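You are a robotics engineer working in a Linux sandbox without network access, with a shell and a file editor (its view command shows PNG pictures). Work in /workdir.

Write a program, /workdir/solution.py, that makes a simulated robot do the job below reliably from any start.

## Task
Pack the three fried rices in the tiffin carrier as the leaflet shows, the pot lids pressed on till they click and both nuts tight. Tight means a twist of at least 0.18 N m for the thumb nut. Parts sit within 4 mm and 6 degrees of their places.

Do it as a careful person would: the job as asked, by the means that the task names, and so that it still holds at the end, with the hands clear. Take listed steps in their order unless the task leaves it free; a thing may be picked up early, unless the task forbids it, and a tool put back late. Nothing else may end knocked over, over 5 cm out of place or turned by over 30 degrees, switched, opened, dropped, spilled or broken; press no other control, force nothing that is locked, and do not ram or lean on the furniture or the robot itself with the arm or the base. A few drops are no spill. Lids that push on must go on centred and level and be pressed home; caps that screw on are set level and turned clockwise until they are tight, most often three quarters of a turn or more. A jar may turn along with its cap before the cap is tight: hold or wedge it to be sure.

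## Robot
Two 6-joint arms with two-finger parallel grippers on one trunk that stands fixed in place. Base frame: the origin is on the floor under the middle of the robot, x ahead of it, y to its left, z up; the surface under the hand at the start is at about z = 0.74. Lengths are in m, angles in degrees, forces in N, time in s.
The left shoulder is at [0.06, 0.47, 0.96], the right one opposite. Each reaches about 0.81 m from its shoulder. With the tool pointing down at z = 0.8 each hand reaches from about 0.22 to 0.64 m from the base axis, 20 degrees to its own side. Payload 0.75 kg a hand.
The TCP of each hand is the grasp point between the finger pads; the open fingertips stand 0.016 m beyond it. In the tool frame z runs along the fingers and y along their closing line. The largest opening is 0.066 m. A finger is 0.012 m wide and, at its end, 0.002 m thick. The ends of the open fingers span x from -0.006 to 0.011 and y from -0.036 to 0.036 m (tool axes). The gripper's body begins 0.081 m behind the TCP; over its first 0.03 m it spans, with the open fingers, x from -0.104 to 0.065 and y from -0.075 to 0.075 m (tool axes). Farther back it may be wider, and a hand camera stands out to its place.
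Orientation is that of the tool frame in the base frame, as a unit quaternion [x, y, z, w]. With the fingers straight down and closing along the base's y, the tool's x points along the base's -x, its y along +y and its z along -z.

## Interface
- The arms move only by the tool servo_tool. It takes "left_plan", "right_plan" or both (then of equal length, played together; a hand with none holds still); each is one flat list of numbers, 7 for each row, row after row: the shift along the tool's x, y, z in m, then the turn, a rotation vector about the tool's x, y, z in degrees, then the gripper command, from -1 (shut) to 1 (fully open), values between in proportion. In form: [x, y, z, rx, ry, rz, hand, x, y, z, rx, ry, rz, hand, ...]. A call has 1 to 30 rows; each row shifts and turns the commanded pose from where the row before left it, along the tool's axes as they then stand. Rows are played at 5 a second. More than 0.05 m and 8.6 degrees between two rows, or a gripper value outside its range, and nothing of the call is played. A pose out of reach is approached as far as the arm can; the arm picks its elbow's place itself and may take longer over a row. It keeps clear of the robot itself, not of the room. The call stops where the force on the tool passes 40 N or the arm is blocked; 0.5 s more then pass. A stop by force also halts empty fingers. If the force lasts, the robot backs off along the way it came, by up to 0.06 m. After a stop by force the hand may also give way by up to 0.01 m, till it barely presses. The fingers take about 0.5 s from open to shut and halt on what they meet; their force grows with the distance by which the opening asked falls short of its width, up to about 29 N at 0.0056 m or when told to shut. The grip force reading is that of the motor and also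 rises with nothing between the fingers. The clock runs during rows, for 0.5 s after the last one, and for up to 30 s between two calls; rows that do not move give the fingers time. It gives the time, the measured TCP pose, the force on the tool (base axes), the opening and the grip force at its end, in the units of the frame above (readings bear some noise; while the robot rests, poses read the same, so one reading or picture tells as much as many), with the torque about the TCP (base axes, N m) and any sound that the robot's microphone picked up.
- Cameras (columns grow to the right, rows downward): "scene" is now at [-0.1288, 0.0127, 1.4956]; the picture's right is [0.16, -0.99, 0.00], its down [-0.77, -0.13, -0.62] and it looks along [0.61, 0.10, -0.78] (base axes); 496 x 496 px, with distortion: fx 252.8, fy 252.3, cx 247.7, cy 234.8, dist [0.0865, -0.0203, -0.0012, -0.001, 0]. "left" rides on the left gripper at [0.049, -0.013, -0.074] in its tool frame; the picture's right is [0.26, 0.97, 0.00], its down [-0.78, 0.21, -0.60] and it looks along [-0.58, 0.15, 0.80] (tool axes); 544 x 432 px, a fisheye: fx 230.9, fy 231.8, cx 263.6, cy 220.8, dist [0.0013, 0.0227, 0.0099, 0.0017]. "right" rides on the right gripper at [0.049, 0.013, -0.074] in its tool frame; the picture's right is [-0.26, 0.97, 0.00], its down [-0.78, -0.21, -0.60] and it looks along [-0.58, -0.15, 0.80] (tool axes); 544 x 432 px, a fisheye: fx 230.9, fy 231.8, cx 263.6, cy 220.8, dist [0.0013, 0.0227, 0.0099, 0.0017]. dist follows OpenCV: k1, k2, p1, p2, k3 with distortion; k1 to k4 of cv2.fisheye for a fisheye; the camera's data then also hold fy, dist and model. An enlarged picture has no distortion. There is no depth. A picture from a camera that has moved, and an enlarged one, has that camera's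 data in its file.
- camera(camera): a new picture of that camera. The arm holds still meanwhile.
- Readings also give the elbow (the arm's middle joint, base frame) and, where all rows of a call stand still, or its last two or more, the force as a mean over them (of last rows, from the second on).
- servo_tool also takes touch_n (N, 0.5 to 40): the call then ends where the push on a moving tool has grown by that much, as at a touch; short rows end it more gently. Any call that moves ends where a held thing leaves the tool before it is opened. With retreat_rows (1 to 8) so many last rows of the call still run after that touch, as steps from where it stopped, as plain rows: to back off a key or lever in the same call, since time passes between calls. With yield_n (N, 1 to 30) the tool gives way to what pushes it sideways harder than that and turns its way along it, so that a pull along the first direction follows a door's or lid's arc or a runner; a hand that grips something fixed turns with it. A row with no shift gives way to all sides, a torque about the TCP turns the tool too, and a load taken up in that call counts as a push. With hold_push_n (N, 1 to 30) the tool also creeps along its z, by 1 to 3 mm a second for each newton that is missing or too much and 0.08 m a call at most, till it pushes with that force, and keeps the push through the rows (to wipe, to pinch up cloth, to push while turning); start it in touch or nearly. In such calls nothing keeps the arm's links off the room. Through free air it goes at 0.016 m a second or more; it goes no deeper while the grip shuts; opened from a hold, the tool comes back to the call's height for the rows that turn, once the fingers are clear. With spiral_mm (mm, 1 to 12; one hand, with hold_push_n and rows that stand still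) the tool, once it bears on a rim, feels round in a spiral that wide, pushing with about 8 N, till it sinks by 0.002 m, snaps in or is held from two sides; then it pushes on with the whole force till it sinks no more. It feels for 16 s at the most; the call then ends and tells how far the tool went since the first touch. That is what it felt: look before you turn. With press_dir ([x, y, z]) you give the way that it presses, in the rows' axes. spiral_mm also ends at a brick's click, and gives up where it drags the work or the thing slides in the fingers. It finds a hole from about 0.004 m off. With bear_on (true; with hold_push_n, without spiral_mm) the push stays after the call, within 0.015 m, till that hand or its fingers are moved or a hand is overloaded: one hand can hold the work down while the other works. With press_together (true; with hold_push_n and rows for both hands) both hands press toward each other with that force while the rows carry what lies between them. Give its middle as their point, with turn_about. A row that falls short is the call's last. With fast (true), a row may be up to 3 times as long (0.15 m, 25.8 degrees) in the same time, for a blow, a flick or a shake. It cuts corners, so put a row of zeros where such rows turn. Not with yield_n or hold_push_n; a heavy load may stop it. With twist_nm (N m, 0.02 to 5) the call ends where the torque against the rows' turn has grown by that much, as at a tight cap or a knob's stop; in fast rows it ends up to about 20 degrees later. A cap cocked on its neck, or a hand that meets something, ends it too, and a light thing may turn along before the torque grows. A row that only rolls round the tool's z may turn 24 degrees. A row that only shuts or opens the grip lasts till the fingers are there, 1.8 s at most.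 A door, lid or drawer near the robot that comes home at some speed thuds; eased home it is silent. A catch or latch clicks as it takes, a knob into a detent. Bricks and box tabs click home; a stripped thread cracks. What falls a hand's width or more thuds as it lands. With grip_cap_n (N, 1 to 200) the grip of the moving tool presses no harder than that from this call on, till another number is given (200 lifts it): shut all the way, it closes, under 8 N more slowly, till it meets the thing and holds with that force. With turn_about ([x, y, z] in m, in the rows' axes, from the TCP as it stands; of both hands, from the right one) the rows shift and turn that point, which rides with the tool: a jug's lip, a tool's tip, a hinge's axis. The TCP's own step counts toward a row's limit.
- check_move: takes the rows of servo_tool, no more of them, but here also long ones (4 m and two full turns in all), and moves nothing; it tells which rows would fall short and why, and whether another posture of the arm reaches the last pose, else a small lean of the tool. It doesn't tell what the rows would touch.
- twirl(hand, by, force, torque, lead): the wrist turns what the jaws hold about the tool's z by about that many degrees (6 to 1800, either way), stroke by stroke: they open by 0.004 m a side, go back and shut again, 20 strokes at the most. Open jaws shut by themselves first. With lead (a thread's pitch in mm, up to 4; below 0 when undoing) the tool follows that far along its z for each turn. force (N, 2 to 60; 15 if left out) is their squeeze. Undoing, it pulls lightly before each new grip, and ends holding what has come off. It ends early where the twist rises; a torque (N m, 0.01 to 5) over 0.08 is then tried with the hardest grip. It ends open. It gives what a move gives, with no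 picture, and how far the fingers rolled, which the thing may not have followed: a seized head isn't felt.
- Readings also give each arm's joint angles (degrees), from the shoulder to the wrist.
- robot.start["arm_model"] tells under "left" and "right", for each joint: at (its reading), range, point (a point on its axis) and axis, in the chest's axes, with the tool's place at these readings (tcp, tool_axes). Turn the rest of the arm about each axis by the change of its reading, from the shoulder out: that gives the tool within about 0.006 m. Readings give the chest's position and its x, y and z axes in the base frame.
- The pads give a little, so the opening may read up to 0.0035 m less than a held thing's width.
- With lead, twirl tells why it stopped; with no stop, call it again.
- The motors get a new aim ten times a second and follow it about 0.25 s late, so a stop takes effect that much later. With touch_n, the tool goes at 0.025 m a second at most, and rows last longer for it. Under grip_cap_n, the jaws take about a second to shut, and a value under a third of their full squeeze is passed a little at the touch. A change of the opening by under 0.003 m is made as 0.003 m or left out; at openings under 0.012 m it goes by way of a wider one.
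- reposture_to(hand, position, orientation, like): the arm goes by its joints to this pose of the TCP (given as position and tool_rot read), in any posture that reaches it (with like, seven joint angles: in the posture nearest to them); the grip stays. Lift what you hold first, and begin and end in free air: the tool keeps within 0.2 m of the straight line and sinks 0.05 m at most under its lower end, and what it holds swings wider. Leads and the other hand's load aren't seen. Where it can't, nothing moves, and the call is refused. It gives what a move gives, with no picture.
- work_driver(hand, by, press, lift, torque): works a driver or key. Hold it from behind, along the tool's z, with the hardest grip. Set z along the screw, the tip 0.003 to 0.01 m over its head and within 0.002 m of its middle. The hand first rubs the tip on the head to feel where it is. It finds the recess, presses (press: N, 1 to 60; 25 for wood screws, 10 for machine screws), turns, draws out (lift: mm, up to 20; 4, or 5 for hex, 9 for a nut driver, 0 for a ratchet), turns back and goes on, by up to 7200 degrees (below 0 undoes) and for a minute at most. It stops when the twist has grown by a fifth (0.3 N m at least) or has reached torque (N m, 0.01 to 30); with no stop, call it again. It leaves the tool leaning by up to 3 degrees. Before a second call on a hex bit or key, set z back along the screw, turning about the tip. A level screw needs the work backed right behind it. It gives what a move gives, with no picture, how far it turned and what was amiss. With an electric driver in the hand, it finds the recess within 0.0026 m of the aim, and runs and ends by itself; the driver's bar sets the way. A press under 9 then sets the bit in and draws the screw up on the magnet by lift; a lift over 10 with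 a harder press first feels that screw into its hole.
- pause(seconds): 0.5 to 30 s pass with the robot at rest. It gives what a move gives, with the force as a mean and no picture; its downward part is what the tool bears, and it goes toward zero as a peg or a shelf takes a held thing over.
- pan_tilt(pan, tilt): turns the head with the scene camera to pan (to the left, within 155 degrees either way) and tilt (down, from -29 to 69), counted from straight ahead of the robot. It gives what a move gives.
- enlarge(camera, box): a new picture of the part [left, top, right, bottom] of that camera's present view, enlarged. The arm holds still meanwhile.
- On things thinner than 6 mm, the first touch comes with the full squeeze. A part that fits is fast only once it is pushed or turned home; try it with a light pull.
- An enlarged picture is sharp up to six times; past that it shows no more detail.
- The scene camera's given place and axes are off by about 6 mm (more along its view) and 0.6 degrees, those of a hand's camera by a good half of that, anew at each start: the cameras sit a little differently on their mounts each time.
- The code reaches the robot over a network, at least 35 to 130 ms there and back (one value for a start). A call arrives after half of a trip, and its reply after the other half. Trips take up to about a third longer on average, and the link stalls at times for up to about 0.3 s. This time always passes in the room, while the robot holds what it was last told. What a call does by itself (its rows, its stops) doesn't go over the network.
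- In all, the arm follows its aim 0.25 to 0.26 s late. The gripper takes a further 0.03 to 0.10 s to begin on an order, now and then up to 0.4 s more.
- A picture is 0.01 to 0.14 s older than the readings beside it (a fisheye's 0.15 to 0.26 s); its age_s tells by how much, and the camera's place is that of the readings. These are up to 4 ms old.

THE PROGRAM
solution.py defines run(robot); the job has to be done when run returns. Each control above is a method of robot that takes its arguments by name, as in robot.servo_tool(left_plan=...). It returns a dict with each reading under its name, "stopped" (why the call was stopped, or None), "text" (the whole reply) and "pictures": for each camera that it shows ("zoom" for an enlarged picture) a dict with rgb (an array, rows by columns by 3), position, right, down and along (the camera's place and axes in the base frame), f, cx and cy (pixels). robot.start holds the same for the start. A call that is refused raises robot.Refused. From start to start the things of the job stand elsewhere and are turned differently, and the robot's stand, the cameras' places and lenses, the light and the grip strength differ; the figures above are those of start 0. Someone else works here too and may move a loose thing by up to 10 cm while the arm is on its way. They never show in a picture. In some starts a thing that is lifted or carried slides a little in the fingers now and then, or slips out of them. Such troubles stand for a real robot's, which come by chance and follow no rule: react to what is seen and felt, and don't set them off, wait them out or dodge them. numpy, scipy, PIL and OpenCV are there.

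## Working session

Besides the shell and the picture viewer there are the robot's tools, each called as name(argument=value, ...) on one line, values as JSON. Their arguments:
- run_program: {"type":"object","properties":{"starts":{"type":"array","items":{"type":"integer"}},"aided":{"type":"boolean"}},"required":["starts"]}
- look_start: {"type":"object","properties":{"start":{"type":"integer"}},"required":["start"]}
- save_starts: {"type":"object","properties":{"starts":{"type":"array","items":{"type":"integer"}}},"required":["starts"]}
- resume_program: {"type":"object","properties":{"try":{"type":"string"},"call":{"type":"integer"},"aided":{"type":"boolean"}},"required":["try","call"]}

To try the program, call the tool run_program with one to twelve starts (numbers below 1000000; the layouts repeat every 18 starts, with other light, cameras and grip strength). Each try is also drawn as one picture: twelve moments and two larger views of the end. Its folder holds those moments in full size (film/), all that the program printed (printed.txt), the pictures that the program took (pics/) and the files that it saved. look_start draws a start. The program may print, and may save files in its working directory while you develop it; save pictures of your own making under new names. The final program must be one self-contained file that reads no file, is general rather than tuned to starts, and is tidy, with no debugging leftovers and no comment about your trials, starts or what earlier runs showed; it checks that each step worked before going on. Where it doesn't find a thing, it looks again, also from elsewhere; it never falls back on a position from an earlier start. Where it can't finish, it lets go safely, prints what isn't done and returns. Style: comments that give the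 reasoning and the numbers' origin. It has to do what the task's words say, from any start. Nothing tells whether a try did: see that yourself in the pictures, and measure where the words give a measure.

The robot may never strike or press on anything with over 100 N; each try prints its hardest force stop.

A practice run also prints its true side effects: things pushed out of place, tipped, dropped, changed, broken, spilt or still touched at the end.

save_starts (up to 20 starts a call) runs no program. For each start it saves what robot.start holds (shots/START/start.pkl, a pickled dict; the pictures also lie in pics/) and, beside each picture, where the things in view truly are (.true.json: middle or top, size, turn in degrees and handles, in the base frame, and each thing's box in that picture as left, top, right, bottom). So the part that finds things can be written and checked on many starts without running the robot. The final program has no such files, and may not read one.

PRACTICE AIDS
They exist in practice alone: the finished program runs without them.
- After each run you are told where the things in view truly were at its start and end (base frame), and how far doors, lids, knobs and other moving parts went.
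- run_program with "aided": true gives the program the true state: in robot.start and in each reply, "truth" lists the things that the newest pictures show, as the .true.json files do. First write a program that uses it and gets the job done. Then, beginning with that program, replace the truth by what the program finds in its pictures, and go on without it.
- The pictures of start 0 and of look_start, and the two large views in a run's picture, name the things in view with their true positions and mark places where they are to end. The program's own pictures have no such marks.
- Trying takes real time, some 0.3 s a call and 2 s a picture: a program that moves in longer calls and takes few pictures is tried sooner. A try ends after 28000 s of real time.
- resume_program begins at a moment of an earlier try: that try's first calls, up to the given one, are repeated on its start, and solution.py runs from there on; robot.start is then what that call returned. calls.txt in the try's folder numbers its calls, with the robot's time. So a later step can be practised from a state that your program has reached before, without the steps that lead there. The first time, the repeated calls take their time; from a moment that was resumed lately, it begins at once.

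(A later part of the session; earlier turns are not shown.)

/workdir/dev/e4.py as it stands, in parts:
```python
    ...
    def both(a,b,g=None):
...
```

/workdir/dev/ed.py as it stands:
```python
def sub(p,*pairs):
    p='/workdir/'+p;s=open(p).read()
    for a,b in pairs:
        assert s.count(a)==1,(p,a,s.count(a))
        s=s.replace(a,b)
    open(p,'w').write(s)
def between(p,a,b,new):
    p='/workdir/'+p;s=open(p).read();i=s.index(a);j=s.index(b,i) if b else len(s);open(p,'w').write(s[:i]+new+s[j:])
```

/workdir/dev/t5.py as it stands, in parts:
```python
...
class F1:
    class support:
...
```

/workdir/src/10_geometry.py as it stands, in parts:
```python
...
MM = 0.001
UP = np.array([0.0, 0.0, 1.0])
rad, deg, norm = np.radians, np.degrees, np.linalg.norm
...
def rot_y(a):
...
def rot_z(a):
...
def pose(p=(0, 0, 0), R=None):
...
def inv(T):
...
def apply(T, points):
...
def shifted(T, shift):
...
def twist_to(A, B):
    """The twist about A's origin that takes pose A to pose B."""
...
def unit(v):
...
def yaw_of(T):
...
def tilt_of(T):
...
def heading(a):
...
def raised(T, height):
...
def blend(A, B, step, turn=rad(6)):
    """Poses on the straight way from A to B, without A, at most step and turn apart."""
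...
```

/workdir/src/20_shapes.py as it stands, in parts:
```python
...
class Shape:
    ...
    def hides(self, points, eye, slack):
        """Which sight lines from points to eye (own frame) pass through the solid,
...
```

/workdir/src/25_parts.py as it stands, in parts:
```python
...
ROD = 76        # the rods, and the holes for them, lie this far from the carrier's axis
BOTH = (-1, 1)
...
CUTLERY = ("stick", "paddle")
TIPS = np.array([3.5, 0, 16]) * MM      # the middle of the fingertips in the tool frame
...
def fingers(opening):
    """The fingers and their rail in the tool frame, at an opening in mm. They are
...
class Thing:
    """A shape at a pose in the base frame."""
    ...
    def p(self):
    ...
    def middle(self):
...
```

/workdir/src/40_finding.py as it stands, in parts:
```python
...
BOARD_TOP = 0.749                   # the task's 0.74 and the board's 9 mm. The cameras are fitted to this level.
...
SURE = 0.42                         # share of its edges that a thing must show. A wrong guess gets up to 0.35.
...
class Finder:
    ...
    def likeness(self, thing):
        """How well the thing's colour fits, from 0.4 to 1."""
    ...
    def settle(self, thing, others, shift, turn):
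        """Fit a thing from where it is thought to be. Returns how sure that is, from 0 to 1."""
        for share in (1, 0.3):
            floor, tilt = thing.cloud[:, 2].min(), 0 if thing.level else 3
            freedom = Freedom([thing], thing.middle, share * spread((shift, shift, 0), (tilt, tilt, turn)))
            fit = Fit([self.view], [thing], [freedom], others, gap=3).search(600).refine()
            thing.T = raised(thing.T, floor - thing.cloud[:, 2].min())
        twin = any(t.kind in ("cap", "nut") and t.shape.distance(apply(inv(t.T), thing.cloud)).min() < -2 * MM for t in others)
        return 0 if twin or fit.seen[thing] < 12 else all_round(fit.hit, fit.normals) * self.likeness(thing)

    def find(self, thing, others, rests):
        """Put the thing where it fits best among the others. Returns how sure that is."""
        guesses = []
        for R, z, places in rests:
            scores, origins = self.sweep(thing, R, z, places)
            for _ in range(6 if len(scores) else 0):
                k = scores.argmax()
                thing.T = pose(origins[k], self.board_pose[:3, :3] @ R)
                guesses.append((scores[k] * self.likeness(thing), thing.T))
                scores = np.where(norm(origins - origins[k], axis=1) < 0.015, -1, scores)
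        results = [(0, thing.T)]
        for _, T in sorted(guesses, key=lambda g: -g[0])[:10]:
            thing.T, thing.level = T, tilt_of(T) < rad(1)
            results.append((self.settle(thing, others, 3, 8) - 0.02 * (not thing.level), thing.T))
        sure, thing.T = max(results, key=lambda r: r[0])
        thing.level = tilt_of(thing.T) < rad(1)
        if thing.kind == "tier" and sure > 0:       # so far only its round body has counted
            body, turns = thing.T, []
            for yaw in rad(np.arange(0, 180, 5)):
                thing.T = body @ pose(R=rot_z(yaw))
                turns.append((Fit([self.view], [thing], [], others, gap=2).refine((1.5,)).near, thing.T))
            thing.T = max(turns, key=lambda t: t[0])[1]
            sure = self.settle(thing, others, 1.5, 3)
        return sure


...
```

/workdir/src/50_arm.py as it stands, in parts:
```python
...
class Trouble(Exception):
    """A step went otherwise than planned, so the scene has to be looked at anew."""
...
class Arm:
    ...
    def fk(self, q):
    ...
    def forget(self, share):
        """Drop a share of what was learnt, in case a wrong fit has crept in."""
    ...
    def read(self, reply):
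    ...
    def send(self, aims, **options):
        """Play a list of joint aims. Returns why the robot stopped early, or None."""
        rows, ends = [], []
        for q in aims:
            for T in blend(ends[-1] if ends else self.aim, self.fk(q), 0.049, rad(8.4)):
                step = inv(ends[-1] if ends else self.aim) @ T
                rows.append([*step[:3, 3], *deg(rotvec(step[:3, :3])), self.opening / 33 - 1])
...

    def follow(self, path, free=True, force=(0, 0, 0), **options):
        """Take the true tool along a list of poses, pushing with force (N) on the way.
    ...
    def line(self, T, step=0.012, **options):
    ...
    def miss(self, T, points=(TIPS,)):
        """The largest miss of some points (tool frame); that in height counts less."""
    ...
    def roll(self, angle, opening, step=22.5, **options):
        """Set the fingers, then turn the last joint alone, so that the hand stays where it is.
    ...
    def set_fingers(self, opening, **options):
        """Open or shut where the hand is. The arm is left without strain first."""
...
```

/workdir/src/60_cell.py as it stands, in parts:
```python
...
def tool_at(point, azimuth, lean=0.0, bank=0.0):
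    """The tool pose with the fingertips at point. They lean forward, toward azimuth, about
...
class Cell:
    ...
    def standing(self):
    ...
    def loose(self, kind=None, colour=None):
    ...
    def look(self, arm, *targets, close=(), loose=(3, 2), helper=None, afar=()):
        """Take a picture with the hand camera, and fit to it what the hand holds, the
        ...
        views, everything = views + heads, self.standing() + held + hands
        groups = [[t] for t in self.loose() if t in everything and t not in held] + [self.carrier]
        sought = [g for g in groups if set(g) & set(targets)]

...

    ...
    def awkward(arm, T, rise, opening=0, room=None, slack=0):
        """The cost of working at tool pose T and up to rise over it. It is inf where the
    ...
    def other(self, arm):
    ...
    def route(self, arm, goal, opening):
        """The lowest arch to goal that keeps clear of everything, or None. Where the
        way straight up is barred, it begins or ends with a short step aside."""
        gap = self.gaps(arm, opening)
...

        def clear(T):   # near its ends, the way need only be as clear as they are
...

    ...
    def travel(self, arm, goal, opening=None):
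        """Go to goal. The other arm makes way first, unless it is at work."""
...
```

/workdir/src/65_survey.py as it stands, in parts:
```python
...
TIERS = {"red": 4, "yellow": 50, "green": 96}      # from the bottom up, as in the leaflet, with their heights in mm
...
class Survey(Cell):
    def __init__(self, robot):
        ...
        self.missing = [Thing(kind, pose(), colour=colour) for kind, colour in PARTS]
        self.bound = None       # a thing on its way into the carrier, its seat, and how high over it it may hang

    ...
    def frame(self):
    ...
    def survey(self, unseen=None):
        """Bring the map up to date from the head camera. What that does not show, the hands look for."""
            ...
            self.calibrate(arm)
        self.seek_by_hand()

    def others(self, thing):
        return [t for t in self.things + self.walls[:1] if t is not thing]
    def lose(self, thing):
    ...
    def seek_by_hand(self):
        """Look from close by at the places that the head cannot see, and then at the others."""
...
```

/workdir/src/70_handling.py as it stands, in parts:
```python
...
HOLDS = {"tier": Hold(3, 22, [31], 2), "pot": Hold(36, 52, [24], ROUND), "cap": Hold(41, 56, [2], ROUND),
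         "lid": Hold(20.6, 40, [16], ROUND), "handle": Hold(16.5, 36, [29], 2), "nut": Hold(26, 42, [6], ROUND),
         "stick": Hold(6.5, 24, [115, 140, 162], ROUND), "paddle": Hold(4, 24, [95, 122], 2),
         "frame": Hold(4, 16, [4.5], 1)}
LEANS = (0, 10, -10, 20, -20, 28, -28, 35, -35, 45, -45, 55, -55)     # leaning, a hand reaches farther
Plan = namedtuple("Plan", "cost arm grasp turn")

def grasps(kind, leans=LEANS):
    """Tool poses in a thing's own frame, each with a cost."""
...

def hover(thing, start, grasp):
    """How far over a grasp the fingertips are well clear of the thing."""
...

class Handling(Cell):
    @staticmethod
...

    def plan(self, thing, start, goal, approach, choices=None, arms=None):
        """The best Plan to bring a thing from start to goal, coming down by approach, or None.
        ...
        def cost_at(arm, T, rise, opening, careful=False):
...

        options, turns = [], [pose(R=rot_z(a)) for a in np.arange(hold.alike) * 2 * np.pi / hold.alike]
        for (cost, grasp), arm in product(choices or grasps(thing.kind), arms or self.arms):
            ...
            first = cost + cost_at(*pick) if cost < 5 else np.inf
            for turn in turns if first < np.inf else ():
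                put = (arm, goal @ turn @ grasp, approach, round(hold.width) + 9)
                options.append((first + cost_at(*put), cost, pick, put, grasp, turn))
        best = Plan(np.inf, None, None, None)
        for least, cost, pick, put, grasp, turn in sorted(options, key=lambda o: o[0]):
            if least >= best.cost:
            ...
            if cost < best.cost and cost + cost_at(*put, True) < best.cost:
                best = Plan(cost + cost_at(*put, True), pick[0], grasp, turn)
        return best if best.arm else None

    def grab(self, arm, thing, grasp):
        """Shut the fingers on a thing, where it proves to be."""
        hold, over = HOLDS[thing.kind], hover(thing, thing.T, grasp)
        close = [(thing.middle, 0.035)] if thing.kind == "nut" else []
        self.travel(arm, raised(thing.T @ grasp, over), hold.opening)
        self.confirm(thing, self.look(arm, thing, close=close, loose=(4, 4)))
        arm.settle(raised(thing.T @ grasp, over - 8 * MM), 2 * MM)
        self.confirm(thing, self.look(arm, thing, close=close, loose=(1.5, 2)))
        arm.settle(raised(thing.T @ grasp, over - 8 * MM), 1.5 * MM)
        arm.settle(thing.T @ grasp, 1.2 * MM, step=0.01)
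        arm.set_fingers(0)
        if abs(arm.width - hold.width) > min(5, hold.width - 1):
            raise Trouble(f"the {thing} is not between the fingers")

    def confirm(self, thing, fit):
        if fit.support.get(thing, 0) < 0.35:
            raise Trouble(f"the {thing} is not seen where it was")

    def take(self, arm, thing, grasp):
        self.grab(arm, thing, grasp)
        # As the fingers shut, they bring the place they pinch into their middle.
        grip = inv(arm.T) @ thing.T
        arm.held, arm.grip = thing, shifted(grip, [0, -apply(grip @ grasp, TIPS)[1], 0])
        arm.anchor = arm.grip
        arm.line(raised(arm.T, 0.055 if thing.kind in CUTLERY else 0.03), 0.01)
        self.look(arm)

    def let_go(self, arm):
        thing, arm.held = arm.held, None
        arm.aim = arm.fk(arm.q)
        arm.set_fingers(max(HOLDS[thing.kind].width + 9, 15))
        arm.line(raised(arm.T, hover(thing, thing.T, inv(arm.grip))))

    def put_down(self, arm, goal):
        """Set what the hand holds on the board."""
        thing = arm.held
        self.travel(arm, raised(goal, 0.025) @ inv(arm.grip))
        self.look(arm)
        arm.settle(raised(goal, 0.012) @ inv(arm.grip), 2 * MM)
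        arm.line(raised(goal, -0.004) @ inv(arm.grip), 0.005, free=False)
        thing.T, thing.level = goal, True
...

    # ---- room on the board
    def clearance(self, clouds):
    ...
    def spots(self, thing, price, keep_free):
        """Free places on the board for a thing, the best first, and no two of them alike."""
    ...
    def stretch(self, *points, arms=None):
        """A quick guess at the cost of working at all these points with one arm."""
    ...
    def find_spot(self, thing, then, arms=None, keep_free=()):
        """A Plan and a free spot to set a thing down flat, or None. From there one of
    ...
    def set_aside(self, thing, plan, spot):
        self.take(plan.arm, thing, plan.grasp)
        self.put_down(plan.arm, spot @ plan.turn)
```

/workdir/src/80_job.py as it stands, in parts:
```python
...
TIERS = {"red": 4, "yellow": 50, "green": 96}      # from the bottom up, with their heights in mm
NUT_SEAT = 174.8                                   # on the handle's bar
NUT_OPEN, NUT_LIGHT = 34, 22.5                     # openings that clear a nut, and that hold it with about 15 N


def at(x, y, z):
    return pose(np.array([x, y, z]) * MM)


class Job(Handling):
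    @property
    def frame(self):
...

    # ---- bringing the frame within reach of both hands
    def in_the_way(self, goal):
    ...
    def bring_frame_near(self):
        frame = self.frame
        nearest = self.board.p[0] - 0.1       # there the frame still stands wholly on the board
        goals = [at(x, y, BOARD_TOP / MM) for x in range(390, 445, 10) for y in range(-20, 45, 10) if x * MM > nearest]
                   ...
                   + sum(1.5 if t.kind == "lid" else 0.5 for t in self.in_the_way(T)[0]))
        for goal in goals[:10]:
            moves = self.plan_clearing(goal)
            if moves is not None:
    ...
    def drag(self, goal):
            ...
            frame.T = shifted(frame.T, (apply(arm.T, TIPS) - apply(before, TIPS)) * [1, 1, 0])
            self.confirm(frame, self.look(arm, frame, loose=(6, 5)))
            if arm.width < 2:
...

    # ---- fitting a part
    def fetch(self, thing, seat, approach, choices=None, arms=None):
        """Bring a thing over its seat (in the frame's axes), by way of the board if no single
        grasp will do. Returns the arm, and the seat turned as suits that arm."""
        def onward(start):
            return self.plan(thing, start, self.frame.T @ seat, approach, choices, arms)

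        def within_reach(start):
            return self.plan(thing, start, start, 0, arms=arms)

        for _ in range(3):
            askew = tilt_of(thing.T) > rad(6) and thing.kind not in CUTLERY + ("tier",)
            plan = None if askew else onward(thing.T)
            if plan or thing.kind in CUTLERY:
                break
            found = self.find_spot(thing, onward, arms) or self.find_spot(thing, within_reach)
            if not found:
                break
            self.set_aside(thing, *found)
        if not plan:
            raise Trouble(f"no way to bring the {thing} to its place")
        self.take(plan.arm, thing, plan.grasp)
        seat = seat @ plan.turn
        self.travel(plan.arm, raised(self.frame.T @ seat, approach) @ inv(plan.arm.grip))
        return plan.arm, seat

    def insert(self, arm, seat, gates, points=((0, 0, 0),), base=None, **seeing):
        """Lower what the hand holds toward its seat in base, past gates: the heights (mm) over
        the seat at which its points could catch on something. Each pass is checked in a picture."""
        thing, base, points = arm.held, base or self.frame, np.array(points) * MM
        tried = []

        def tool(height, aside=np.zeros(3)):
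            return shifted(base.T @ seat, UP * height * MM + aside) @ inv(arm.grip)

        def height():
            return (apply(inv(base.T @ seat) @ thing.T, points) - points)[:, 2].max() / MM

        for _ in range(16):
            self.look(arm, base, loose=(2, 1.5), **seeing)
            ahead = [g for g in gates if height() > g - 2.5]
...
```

```bash
cd /workdir; python3 - <<'E'
exec(open('/workdir/dev/ed.py').read())
sub('src/60_cell.py',("groups = [[t] for t in self.loose() if t in everything and t not in held] + [self.carrier]","groups = [[t] for t in self.loose() if t in self.standing()] + [self.carrier]"))
sub('src/40_finding.py',('''twin = any(t.kind in ("cap", "nut") and t.shape.distance(apply(inv(t.T), thing.cloud)).min() < -2 * MM for t in others)''','''twin = any(t.kind in ("cap", "nut", "stick") and norm(t.middle - thing.middle) < 18 * MM for t in others)'''),
("guesses.append((scores[k] * self.likeness(thing), thing.T))","guesses.append((scores[k] * self.likeness(thing), thing.T, 3 if len(places) > 1 else 0.5))"),
("for _, T in sorted(guesses,","for _, T, shift in sorted(guesses,"),("self.settle(thing, others, 3, 8)","self.settle(thing, others, shift, 8)"),
("for _ in range(6 if len(scores) else 0):","for _ in range(min(6, len(scores))):"))
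between('src/70_handling.py','class Handling(Cell):','    def plan(','class Handling(Survey):\n')
sub('src/70_handling.py',('Plan = namedtuple("Plan", "cost arm grasp turn")','Plan = namedtuple("Plan", "cost arm grasp")'),
('''or None.
        Its turn is that of the thing about its own axis at the goal."""''','or None."""'),
("options, turns = [], [pose(R=rot_z(a)) for a in np.arange(hold.alike) * 2 * np.pi / hold.alike]","options = []"),
('''            for turn in turns if first < np.inf else ():
                put = (arm, goal @ turn @ grasp, approach, round(hold.width) + 9)
                options.append((first + cost_at(*put), cost, pick, put, grasp, turn))
        best = Plan(np.inf, None, None, None)
        for least, cost, pick, put, grasp, turn in sorted''','''            for turned in alike(thing, goal) if first < np.inf else ():
                put = (arm, turned @ grasp, approach, round(hold.width) + 9)
                options.append((first + cost_at(*put), cost, pick, put, grasp))
        best = Plan(np.inf, None, None)
        for least, cost, pick, put, grasp in sorted'''),("pick[0], grasp, turn)","pick[0], grasp)"),
('''def hover(thing''','''def alike(thing, T):
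    """The turned poses of a thing that come to the same as T."""
    count = HOLDS[thing.kind].alike
    return [T @ pose(R=rot_z(2 * np.pi * k / count)) for k in range(count)]


def hover(thing'''))
between('src/70_handling.py','    def grab(','    # ---- room on the board','''    def grab(self, arm, thing, grasp):
        """Shut the fingers on a thing, where it proves to be."""
        hold, over = HOLDS[thing.kind], hover(thing, thing.T, grasp)
        close = [(thing.middle, 0.035)] if thing.kind == "nut" else []
        self.travel(arm, raised(thing.T @ grasp, over), hold.opening)
        self.check_round(self.sight(arm, thing, close=close, loose=(4, 4)))
        arm.settle(raised(thing.T @ grasp, over - 8 * MM), 2 * MM)
        self.sight(arm, thing, close=close, loose=(1.5, 2))
        arm.settle(raised(thing.T @ grasp, over - 8 * MM), 1.5 * MM)
        arm.settle(thing.T @ grasp, 1.2 * MM, step=0.01)
        arm.set_fingers(0)
        if not self.grips(arm, thing):
            raise Trouble(f"the {thing} is not between the fingers")

    @staticmethod
    def grips(arm, thing):
        width = HOLDS[thing.kind].width
        return abs(arm.width - width) < min(5, width - 1)

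    def check_round(self, fit):
        """Someone else works here too. If a thing nearby is gone from its place, it may now be in the way."""
        for thing in () if self.fresh else self.loose():
            if fit.seen.get(thing, 0) > 50 and fit.support[thing] < 0.22:
                raise Trouble(f"the {thing} seems to have been moved")

    def take(self, arm, thing, grasp):
        self.grab(arm, thing, grasp)
        # As the fingers shut, they bring the place they pinch into their middle.
        grip = inv(arm.T) @ thing.T
        arm.held, arm.grip = thing, shifted(grip, [0, -apply(grip @ grasp, TIPS)[1], 0])
        arm.anchor = arm.grip
        arm.line(raised(arm.T, 0.055 if thing.kind in CUTLERY else 0.03), 0.01)
        self.look(arm)

    def carry(self, arm, goal, rise):
        """Bring what the hand holds to rise over goal. As it may have swung in the
        fingers, its turn there is chosen only now. Returns goal with that turn."""
        room, opening = self.room(self.board, self.walls[0]), round(HOLDS[arm.held.kind].width) + 9
        costs = [(self.awkward(arm, T @ inv(arm.grip), rise, opening, room, slack=3), T) for T in alike(arm.held, goal)]
        cost, goal = min(costs, key=lambda c: c[0])
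        if cost == np.inf:
            raise Trouble(f"the {arm.held} is held so that it cannot be put in its place")
        self.travel(arm, raised(goal, rise) @ inv(arm.grip))
        return goal

    def let_go(self, arm):
        thing, arm.held = arm.held, None
        arm.aim = arm.fk(arm.q)
        arm.set_fingers(max(HOLDS[thing.kind].width + 9, 15))
        arm.line(raised(arm.T, hover(thing, thing.T, inv(arm.grip))))

    def put_down(self, arm, goal):
        """Set what the hand holds on the board."""
        thing, goal = arm.held, self.carry(arm, goal, 0.025)
        self.look(arm)
        arm.settle(raised(goal, 0.012) @ inv(arm.grip), 2 * MM)
        arm.line(raised(goal, -0.004) @ inv(arm.grip), 0.005, free=False)
        thing.T, thing.level = goal, True
        self.let_go(arm)
        self.sight(arm, thing)

''')
sub('src/70_handling.py',("self.put_down(plan.arm, spot @ plan.turn)\n",'''self.put_down(plan.arm, spot)

    def put_back(self, arm):
        """Set what the hand holds on the nearest free spot where it can be taken again."""
        thing = arm.held
        for _, spot in zip(range(40), self.spots(thing, lambda p: self.stretch(p, arms=[arm]) + 3 * norm(p - thing.p), [])):
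            tools = [T @ inv(arm.grip) for T in alike(thing, spot)]
            if min(self.awkward(arm, T, 0.025, 30, self.room(self.board)) for T in tools) < 4 and self.plan(thing, spot, spot, 0):
                return self.put_down(arm, spot)
        raise Trouble(f"no room to set the {thing} down")
'''))
sub('src/65_survey.py',("        self.bound = None ","        self.fresh = False      # whether the map was surveyed during the present step\n        self.bound = None "),
("        self.seek_by_hand()\n","        self.seek_by_hand()\n        self.fresh = True\n"))
between('src/80_job.py','TIERS = ','    # ---- bringing the frame','''NUT_SEAT = 174.8                                   # on the handle's bar
NUT_OPEN, NUT_LIGHT = 34, 22.5                     # openings that clear a nut, and that hold it with about 15 N


def at(x, y, z):
    return pose(np.array([x, y, z]) * MM)


class Job(Handling):
''')
sub('src/80_job.py',("self.confirm(frame, self.look(arm, frame, loose=(6, 5)))","self.sight(arm, frame, loose=(6, 5))"),
('''        frame = self.frame
        nearest =''','''        nearest ='''),
('''        for goal in goals[:10]:
''','''        if any(norm(twist_to(self.frame.T, goal) * [1, 1, 0, 0, 0, 0.1]) < 8 * MM for goal in goals[:10]):
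            return
        for goal in goals[:10]:
'''))
between('src/80_job.py','    # ---- fitting a part',None,'''    # ---- fitting a part
    def part(self, kind, colour=None, cost=lambda thing: 0):
        """The thing of this kind that suits best. One that a former try left in the carrier comes first."""
        found = self.loose(kind, colour)
        if not found:
            raise Trouble(f"the {Thing(kind, None, colour=colour)} is not found")
        return min(found, key=lambda t: (t.p[2] < BOARD_TOP + 0.03, cost(t)))

    def sits(self, thing, seat, rise=0):
        """Whether the map shows a thing at its seat, or up to rise (mm) over it: well within the 4 mm and 6 degrees allowed."""
        off = inv(self.frame.T @ seat) @ thing.T
        return norm(off[:3, 3] - UP * np.clip(off[2, 3], 0, rise * MM)) < 3.5 * MM and tilt_of(off) < rad(4)

    def fetch(self, thing, seat, approach, choices=None, arms=None):
        """Bring a thing over its seat (in the frame's axes), by way of the board if no single
        grasp will do. Returns the arm, and the seat turned as suits that arm."""
        def onward(start):
            return self.plan(thing, start, self.frame.T @ seat, approach, choices, arms)

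        def within_reach(start):
            return self.plan(thing, start, start, 0, arms=arms)

        self.bound = (thing, seat, approach)
        for _ in range(3):
            # A small thing that lies askew is set down flat first, so that the fingers can take it squarely.
            askew = tilt_of(thing.T) > rad(6) and thing.kind in ("pot", "cap", "nut")
            plan = None if askew else onward(thing.T)
            if plan or thing.kind in CUTLERY:
                break
            found = self.find_spot(thing, onward, arms)
            if not found and (askew or not within_reach(thing.T)):
                found = self.find_spot(thing, within_reach)
            if not found:
                break
            self.set_aside(thing, *found)
        if not plan:
            raise Trouble(f"no way to bring the {thing} to its place")
        self.take(plan.arm, thing, plan.grasp)
        return plan.arm, inv(self.frame.T) @ self.carry(plan.arm, self.frame.T @ seat, approach)

    def insert(self, arm, seat, gates, points, **seeing):
        """Lower what the hand holds toward its seat, past gates: the heights (mm) over the seat
        at which its points could catch on something. Each pass is checked in a picture."""
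        thing, tried = arm.held, []

        def tool(height, aside=np.zeros(3), turn=0):
            return shifted(self.frame.T @ seat @ pose(R=rot_z(turn)), UP * height * MM + aside) @ inv(arm.grip)

        def height():
            return (apply(inv(self.frame.T @ seat) @ thing.T, points) - points)[:, 2].max() / MM

        def feel(depth, size):
            """Bearing lightly on the rim, it is led round, and turned to and fro if it has two holes."""
            a = np.linspace(0, 1, 21)
            swing = rad(0.9) * size * np.sin(7 * np.pi * a) * (len(points) > 1)
            heights = np.interp(a, (0, 0.3), (min(height(), depth + 8), depth))
            return [tool(h, size * (0.4 + 1.8 * s) * MM * heading(4 * np.pi * s), turn) for h, s, turn in zip(heights, a, swing)] + [tool(depth)]

        for _ in range(24):
            if self.sight(arm, self.frame, loose=(2, 1.5), **seeing).support[thing] < 0.3:
                raise Trouble(f"the {thing} is not seen in the hand")
            ahead = [g for g in gates if height() > g - min(3.5, g / 2)]
            if not ahead:
                return
            gate, held_points = max(ahead), apply(arm.grip, points)
            tries, resting, depth = tried.count(gate), height() < gate + 2.5, max(gate - 7, -2)
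            if tries == 6:
                break
            if resting and tries % 2 == 0 and (tries or gate == gates[0]):
                arm.aim = arm.fk(arm.q)
                arm.line(raised(arm.T, 9 * MM), 0.005)
                continue
            if not resting:
                far = arm.miss(tool(gate + 7), held_points) > 4 * MM
                arm.settle(tool(gate + 7), 0.9 * MM, held_points)
                if far:
                    continue
            tried.append(gate)
            if len(points) == 1:
                arm.line(tool(depth), 0.004, free=False)
            if height() > depth + 4:
                arm.follow(feel(depth, 1 + 0.15 * tries), free=False)
        raise Trouble(f"the {thing} does not go in")

    def lower(self, arm, seat, beyond):
        """Go the rest of the way, till the seat bears the thing. Returns False if it hangs
        on the way, which shows in how far the soft arm stays behind."""
        goal = self.frame.T @ seat @ inv(arm.grip)
        for T in blend(arm.T, raised(goal, 0.01), 0.025) if arm.T[2, 3] > goal[2, 3] + 0.02 else ():
            if arm.line(T, 0.008, free=False) or arm.T[2, 3] > T[2, 3] + 8 * MM:
                return False
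        arm.line(raised(goal, -beyond), 0.005, free=False)
        return arm.T[2, 3] < goal[2, 3] + 5 * MM

    def seat_it(self, arm, seat, gates, points=((0, 0, 0),), beyond=4 * MM, short=0, **seeing):
        """Put what the hand holds in its seat, or short (mm) of it, and let go."""
        for _ in range(3):
            self.insert(arm, seat, gates, np.array(points) * MM, **seeing)
            if self.lower(arm, raised(seat, short * MM), beyond):
                return self.let_go(arm)
            arm.aim = arm.fk(arm.q)
            arm.line(raised(arm.T, 8 * MM), 0.005)
        raise Trouble(f"the {arm.held} hangs on its way down")

    def check_seated(self, arm, thing, seat, **seeing):
        """A part that was let go must show level at its seat. A tier that hangs on a rod gets up to 0.4."""
        thing.T, thing.level = self.frame.T @ seat, True
        fit = self.look(arm, thing, loose=(1.5, 2), **seeing)
        if fit.support[thing] < (0.5 if thing.kind == "tier" else SURE) or not self.sits(thing, seat):
            raise Trouble(f"the {thing} is not seen in its place", thing)

    def packed(self, thing, seat):
        """From now on it counts as a piece of the carrier. Only a pot has some play there, in its well."""
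        off = (inv(self.frame.T @ seat) @ thing.T)[:3, 3] * [1, 1, 0] * (thing.kind in ("pot", "cap"))
        thing.T = self.frame.T @ seat @ pose(off)
        self.carrier.append(thing)

    def pack(self, thing, z, gates, points=((0, 0, 0),), approach=None):
        seat = at(0, 0, z)
        if not self.sits(thing, seat):
            arm, seat = self.fetch(thing, seat, (approach or gates[0] + 14) * MM)
            # From the hand, one of two holes is mostly hidden. The head sees both.
            afar = [(apply(self.frame.T, UP * 0.13), 0.14)] * (len(points) > 1)
            self.seat_it(arm, seat, gates, points, afar=afar)
            self.check_seated(arm, thing, seat, afar=afar)
        self.packed(thing, seat)

    def pack_tier(self, colour):
        # Its lugs, 40 mm up, have to pass the rods' tips and then their shoulders.
        z = TIERS[colour]
        self.pack(self.part("tier", colour), z, [188 - 40 - z, 171 - 40 - z], [(0, k * ROD, 40) for k in BOTH])

    def pack_pot(self, colour):
        self.pack(self.part("pot", colour), TIERS[colour] + 6, [22], approach=50)
        self.snaps = sum(arm.snaps for arm in self.arms)

    def pack_lid(self):
        self.pack(self.part("lid"), 140.5, [5.5], approach=20)

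    def pack_handle(self):
        self.pack(self.part("handle"), 171, [17], [(0, k * ROD, 0) for k in BOTH])

    def pack_cap(self):
        pot = self.carrier[-1]
        seat = inv(self.frame.T) @ pot.T @ at(0, 0, 28.2)
        cap = self.part("cap", cost=lambda t: norm(t.p[:2] - pot.p[:2]) + 0.1 * tilt_of(t.T))

        def clicked():
            return sum(arm.snaps for arm in self.arms) > self.snaps

        if self.sits(cap, seat, 2):
            _, arm, grasp = self.plan(cap, cap.T, cap.T, 0) or (0, None, None)
            if arm is None:
                raise Trouble("the pot lid cannot be reached")
            self.travel(arm, raised(cap.T @ grasp, 0.025), 0)
        else:
            arm, seat = self.fetch(cap, seat, 24 * MM)
            self.seat_it(arm, seat, [6.5], beyond=0)
            arm.set_fingers(0)
        self.check_seated(arm, cap, raised(seat, MM))
        # The shut fingertips press on its middle, harder each time, till it is heard to snap.
        R = arm.T[:3, :3]
        press = pose(apply(cap.T, [0, 0, cap.shape.high[2] + 4.5 * MM * norm(R[:2, 2])]) - R @ TIPS, R)
        arm.settle(raised(press, 6 * MM), 1.2 * MM)
        for force in (6, 12, 18, 24, 28):
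            if clicked() or arm.line(raised(press, -4 * MM), 0.004, free=False, force=-force * UP):
                break
        arm.line(raised(press, 0.025))
        self.check_seated(arm, cap, seat)
        if not clicked():
            raise Trouble("the pot lid did not click")
        self.packed(cap, seat)

    # ---- the thumb nuts
    def pack_nut(self, side):
        arm, seat = self.arms[side < 0], at(0, side * ROD, NUT_SEAT)
        nut = self.part("nut", cost=lambda t: norm(t.p[:2] - arm.shoulder[:2]))
        if self.sits(nut, seat, 5):
            self.travel(arm, raised(self.over_rod(seat), 0.035), NUT_OPEN)
        else:
            upright = [(cost, grasp @ pose([1.5 * MM, 0, 0])) for cost, grasp in grasps("nut", [0])]
            self.start_nut(*self.fetch(nut, seat, 32 * MM, upright, [arm]))
        self.screw_down(arm, nut, seat)
        self.packed(nut, seat)

    def start_nut(self, arm, seat):
        """Bear lightly on the rod's tip, 13 mm over the seat. Sliding round, the nut finds the
        thread and sinks by the 5.5 mm of its collar."""
        nut = arm.held
        # The hand is turned so that its fingers close along the frame's x, midway between the handle's posts.
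        turn = yaw_of(inv(self.frame.T @ seat @ inv(arm.grip) @ pose(R=rot_y(np.pi))) @ self.over_rod(seat, 0) @ pose(R=rot_y(np.pi)))
        seat = seat @ pose(R=rot_z(turn))

        def tool(height, turn):
            return self.frame.T @ seat @ pose(UP * height * MM, rot_z(rad(turn))) @ inv(arm.grip)

        def height():
            self.look(arm, self.frame, close=[(nut.p, 0.035)], loose=(2, 1.5))
            return (nut.p[2] - (self.frame.T @ seat)[2, 3]) / MM

        arm.line(tool(32, 45))
        for _ in range(4):
            for _ in range(2):
                height()
                arm.settle(tool(20, 45), 0.8 * MM, [arm.grip[:3, 3]])
            if not arm.line(tool(6, 45), 0.004, free=False):
                arm.follow([tool(np.interp(a, (-45, 45), (3, 6)), a) for a in np.linspace(45, -45, 13)], free=False)
            if height() < 10:
                arm.held, arm.aim = None, arm.fk(arm.q)
                return arm.set_fingers(NUT_OPEN)
            arm.line(tool(10, 55), free=False)      # turned back first, in case the thread has taken after all
            arm.line(tool(22, 55), 0.005)
        raise Trouble("the nut does not go on its rod")

    def over_rod(self, seat, turn=45):
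        """The tool pose with the wrist's axis over a rod and the fingertips 5 mm over the handle's bar.
        Within 45 degrees either way the fingers keep clear of the handle's post."""
        azimuth = yaw_of(self.frame.T) - np.sign(seat[1, 3]) * np.pi / 2 + rad(turn)
        return tool_at(apply(self.frame.T @ seat, UP * 5 * MM), azimuth) @ pose([TIPS[0] - MM, 0, 0])

    def screw_down(self, arm, nut, seat):
        """Run the nut down in quarter turns and tighten it. It has 6 mm to go, at 1 mm a turn."""
        height = 6.0

        def measure():
            nut.T, nut.level = self.frame.T @ raised(seat, height * MM), False
            fit = self.look(arm, self.frame, nut, close=[(nut.middle, 0.035)], loose=(2, 1))
            if fit.support[nut] < 0.3 or not self.sits(nut, seat, 6):
                raise Trouble("the nut is not seen on its rod", nut)
            return (nut.p[2] - (self.frame.T @ seat)[2, 3]) / MM

        def take_place():
            measure()
            arm.settle(self.over_rod(seat), 1.0 * MM, [TIPS * UP])

        height = np.clip((nut.p[2] - (self.frame.T @ seat)[2, 3]) / MM, 0, 7)
        for _ in range(12):
            take_place()
            for _ in range(5):
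                stopped = arm.roll(90, NUT_LIGHT, twist_nm=0.12)
                if stopped:
                    arm.set_fingers(NUT_OPEN)
                    break
                arm.roll(-90, NUT_OPEN)
                height = max(height - 0.25, 0)
            if "torque" in str(stopped) or height == 0:
                take_place()
                tight = self.tighten(arm)
                arm.aim = arm.fk(arm.q)
                arm.set_fingers(NUT_OPEN)
                if tight:
                    height = 0
                    if measure() > 3.5:
                        raise Trouble("the nut jams before it is down")
                    return arm.line(raised(arm.T, 0.035))
        raise Trouble("the nut does not get tight")

    @staticmethod
    def tighten(arm):
        """Turn on in small steps with the full grip. Returns False if the nut still runs freely.
        The torque reading holds some 0.05 N m of friction and 0.025 N m of noise, so 0.18 N m
        are sure from one reading of 0.33, or from a run of readings that average 0.24."""
        arm.set_fingers(0)
        readings, turned = [], 0
        while turned < 80:
            step = 1.5 if max(readings[-2:], default=0) > 0.12 else 4
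            arm.roll(step, 0)
            readings, turned = readings + [arm.twist], turned + step
            if readings[-1] >= 0.33 or len(readings) >= 10 and np.mean(readings[-10:]) >= 0.24:
                return True
            if turned > 40 and step == 4 and readings[-1] < 0.12:
                break
        return False

    # ---- the cutlery
    def watch(self, arm, point):
        """Bring the camera of this arm to where it sees a point from close by, from its own side."""
        room, options, side = self.room(beside=self.other(arm)), [], np.sign(arm.shoulder[1])
        for bearing, distance, azimuth, lean in product(rad([45, 60, 80, 100]), (0.14, 0.18, 0.23, 0.28),
                                                        rad(np.arange(-150, 0, 15)), rad([25, 35, 45, 55])):
            eye = point + distance * unit(heading(side * bearing) + 0.9 * UP)
            R = tool_at(eye, side * azimuth, lean)[:3, :3]
            T = pose(eye - R @ arm.mount[:3, 3], R)
            sight = apply(inv(T), point)
            off_axis = np.arccos(unit(sight - arm.mount[:3, 3]) @ arm.mount[:3, 2])
            if off_axis < rad(38) and not fingers(66).hides(np.array([sight]), arm.mount[:3, 3], -6 * MM)[0]:
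                options.append((self.awkward(arm, T, 0.03, 66, room) + 10 * distance + abs(bearing - np.pi / 2), T))
        for cost, T in sorted(options, key=lambda o: o[0])[:8]:
            if cost < np.inf and self.route(arm, T, 66):
                self.travel(arm, T, 66)
                return arm
        return None

    def stow(self, kind, y):
        """Stand a stick or the paddle in its hole in the holder, which is 66 mm deep. Where the
        hand cannot go so low beside the carrier, the thing slides the last 25 mm by itself."""
        seat, gate = at(82, y, 4), 66

        def cost(thing, short):
            plan = self.plan(thing, thing.T, self.frame.T @ raised(seat, short * MM), (gate + 18 - short) * MM)
            return plan.cost + short / 25 if plan else np.inf

        thing = self.part(kind, cost=lambda t: min(cost(t, 0), cost(t, 25)))
        if not self.sits(thing, seat):
            short = min((0, 25), key=partial(cost, thing))
            arm, stop = self.fetch(thing, raised(seat, short * MM), (gate + 18 - short) * MM)
            seat, hole = raised(stop, -short * MM), apply(self.frame.T, [0.082, y * MM, 0.07])
            self.bound, helper = (thing, seat, 4 * MM), self.watch(self.other(arm), hole)
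            self.seat_it(arm, seat, [gate], beyond=0, short=short, close=[(hole + UP * 0.01, 0.035)], helper=helper)
            thing.T = self.frame.T @ seat
            self.sight(arm, thing, loose=(5, 5), least=0.3, helper=helper)      # it leans a little in its hole
        self.carrier.append(thing)

    # ---- when a step goes wrong
    def free_hands(self):
        """Let go of what is clamped, set down what is carried, and get clear."""
        for arm in self.arms:
            arm.aim = arm.fk(arm.q)
            arm.forget(0.02)
            thing = arm.held
            if thing:
                arm.set_fingers(0)
                if self.grips(arm, thing):
                    self.put_back(arm)
                    continue
                arm.held = None
                self.lose(thing)
            if arm.opening < arm.width + 1:
                arm.set_fingers(min(66, arm.width + 10))
            if arm.T[2, 3] < 1.0:
                arm.line(raised(arm.T, 0.035), free=False)

    def attempt(self, name, step):
        """Do a step. After trouble the hands are freed, the scene is surveyed anew and the step is taken up again."""
        self.fresh, self.bound, unseen = False, None, None
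        for tries in range(7):
            try:
                if tries:
                    self.free_hands()
                    self.survey(unseen)
                    unseen = None
                step()
                return True
            except (Trouble, self.robot.Refused) as trouble:
                print(f"{name}: {trouble}")
                unseen = getattr(trouble, "unseen", None) or unseen
        return False

    def withdraw(self):
        """End with empty hands, clear of everything."""
        for action in [self.free_hands] * 2 * any(arm.held for arm in self.arms) + [partial(self.park, arm) for arm in self.arms]:
            try:
                action()
            except (Trouble, self.robot.Refused) as trouble:
                print(f"withdrawing: {trouble}")


def run(robot):
    job = Job(robot)
    steps = [("finding the parts", job.survey), ("bringing the frame within reach", job.bring_frame_near)]
    for colour in TIERS:
        steps += [(f"the {colour} tier", partial(job.pack_tier, colour)), (f"the {colour} pot", partial(job.pack_pot, colour)),
                  (f"the {colour} pot's lid", job.pack_cap)]
    steps += [("the carrier lid", job.pack_lid), ("the handle", job.pack_handle),
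              ("the left nut", partial(job.pack_nut, 1)), ("the right nut", partial(job.pack_nut, -1)),
              ("the first chopstick", partial(job.stow, "stick", 30)), ("the second chopstick", partial(job.stow, "stick", 8)),
              ("the paddle", partial(job.stow, "paddle", -26))]
    while steps and job.attempt(*steps[0]):
        steps.pop(0)
    if steps:
        job.free_hands()
    job.withdraw()
    print("Not done: " + ", ".join(name for name, _ in steps) if steps else "The carrier is packed.")
''')
E
```

```text
(no output)
```

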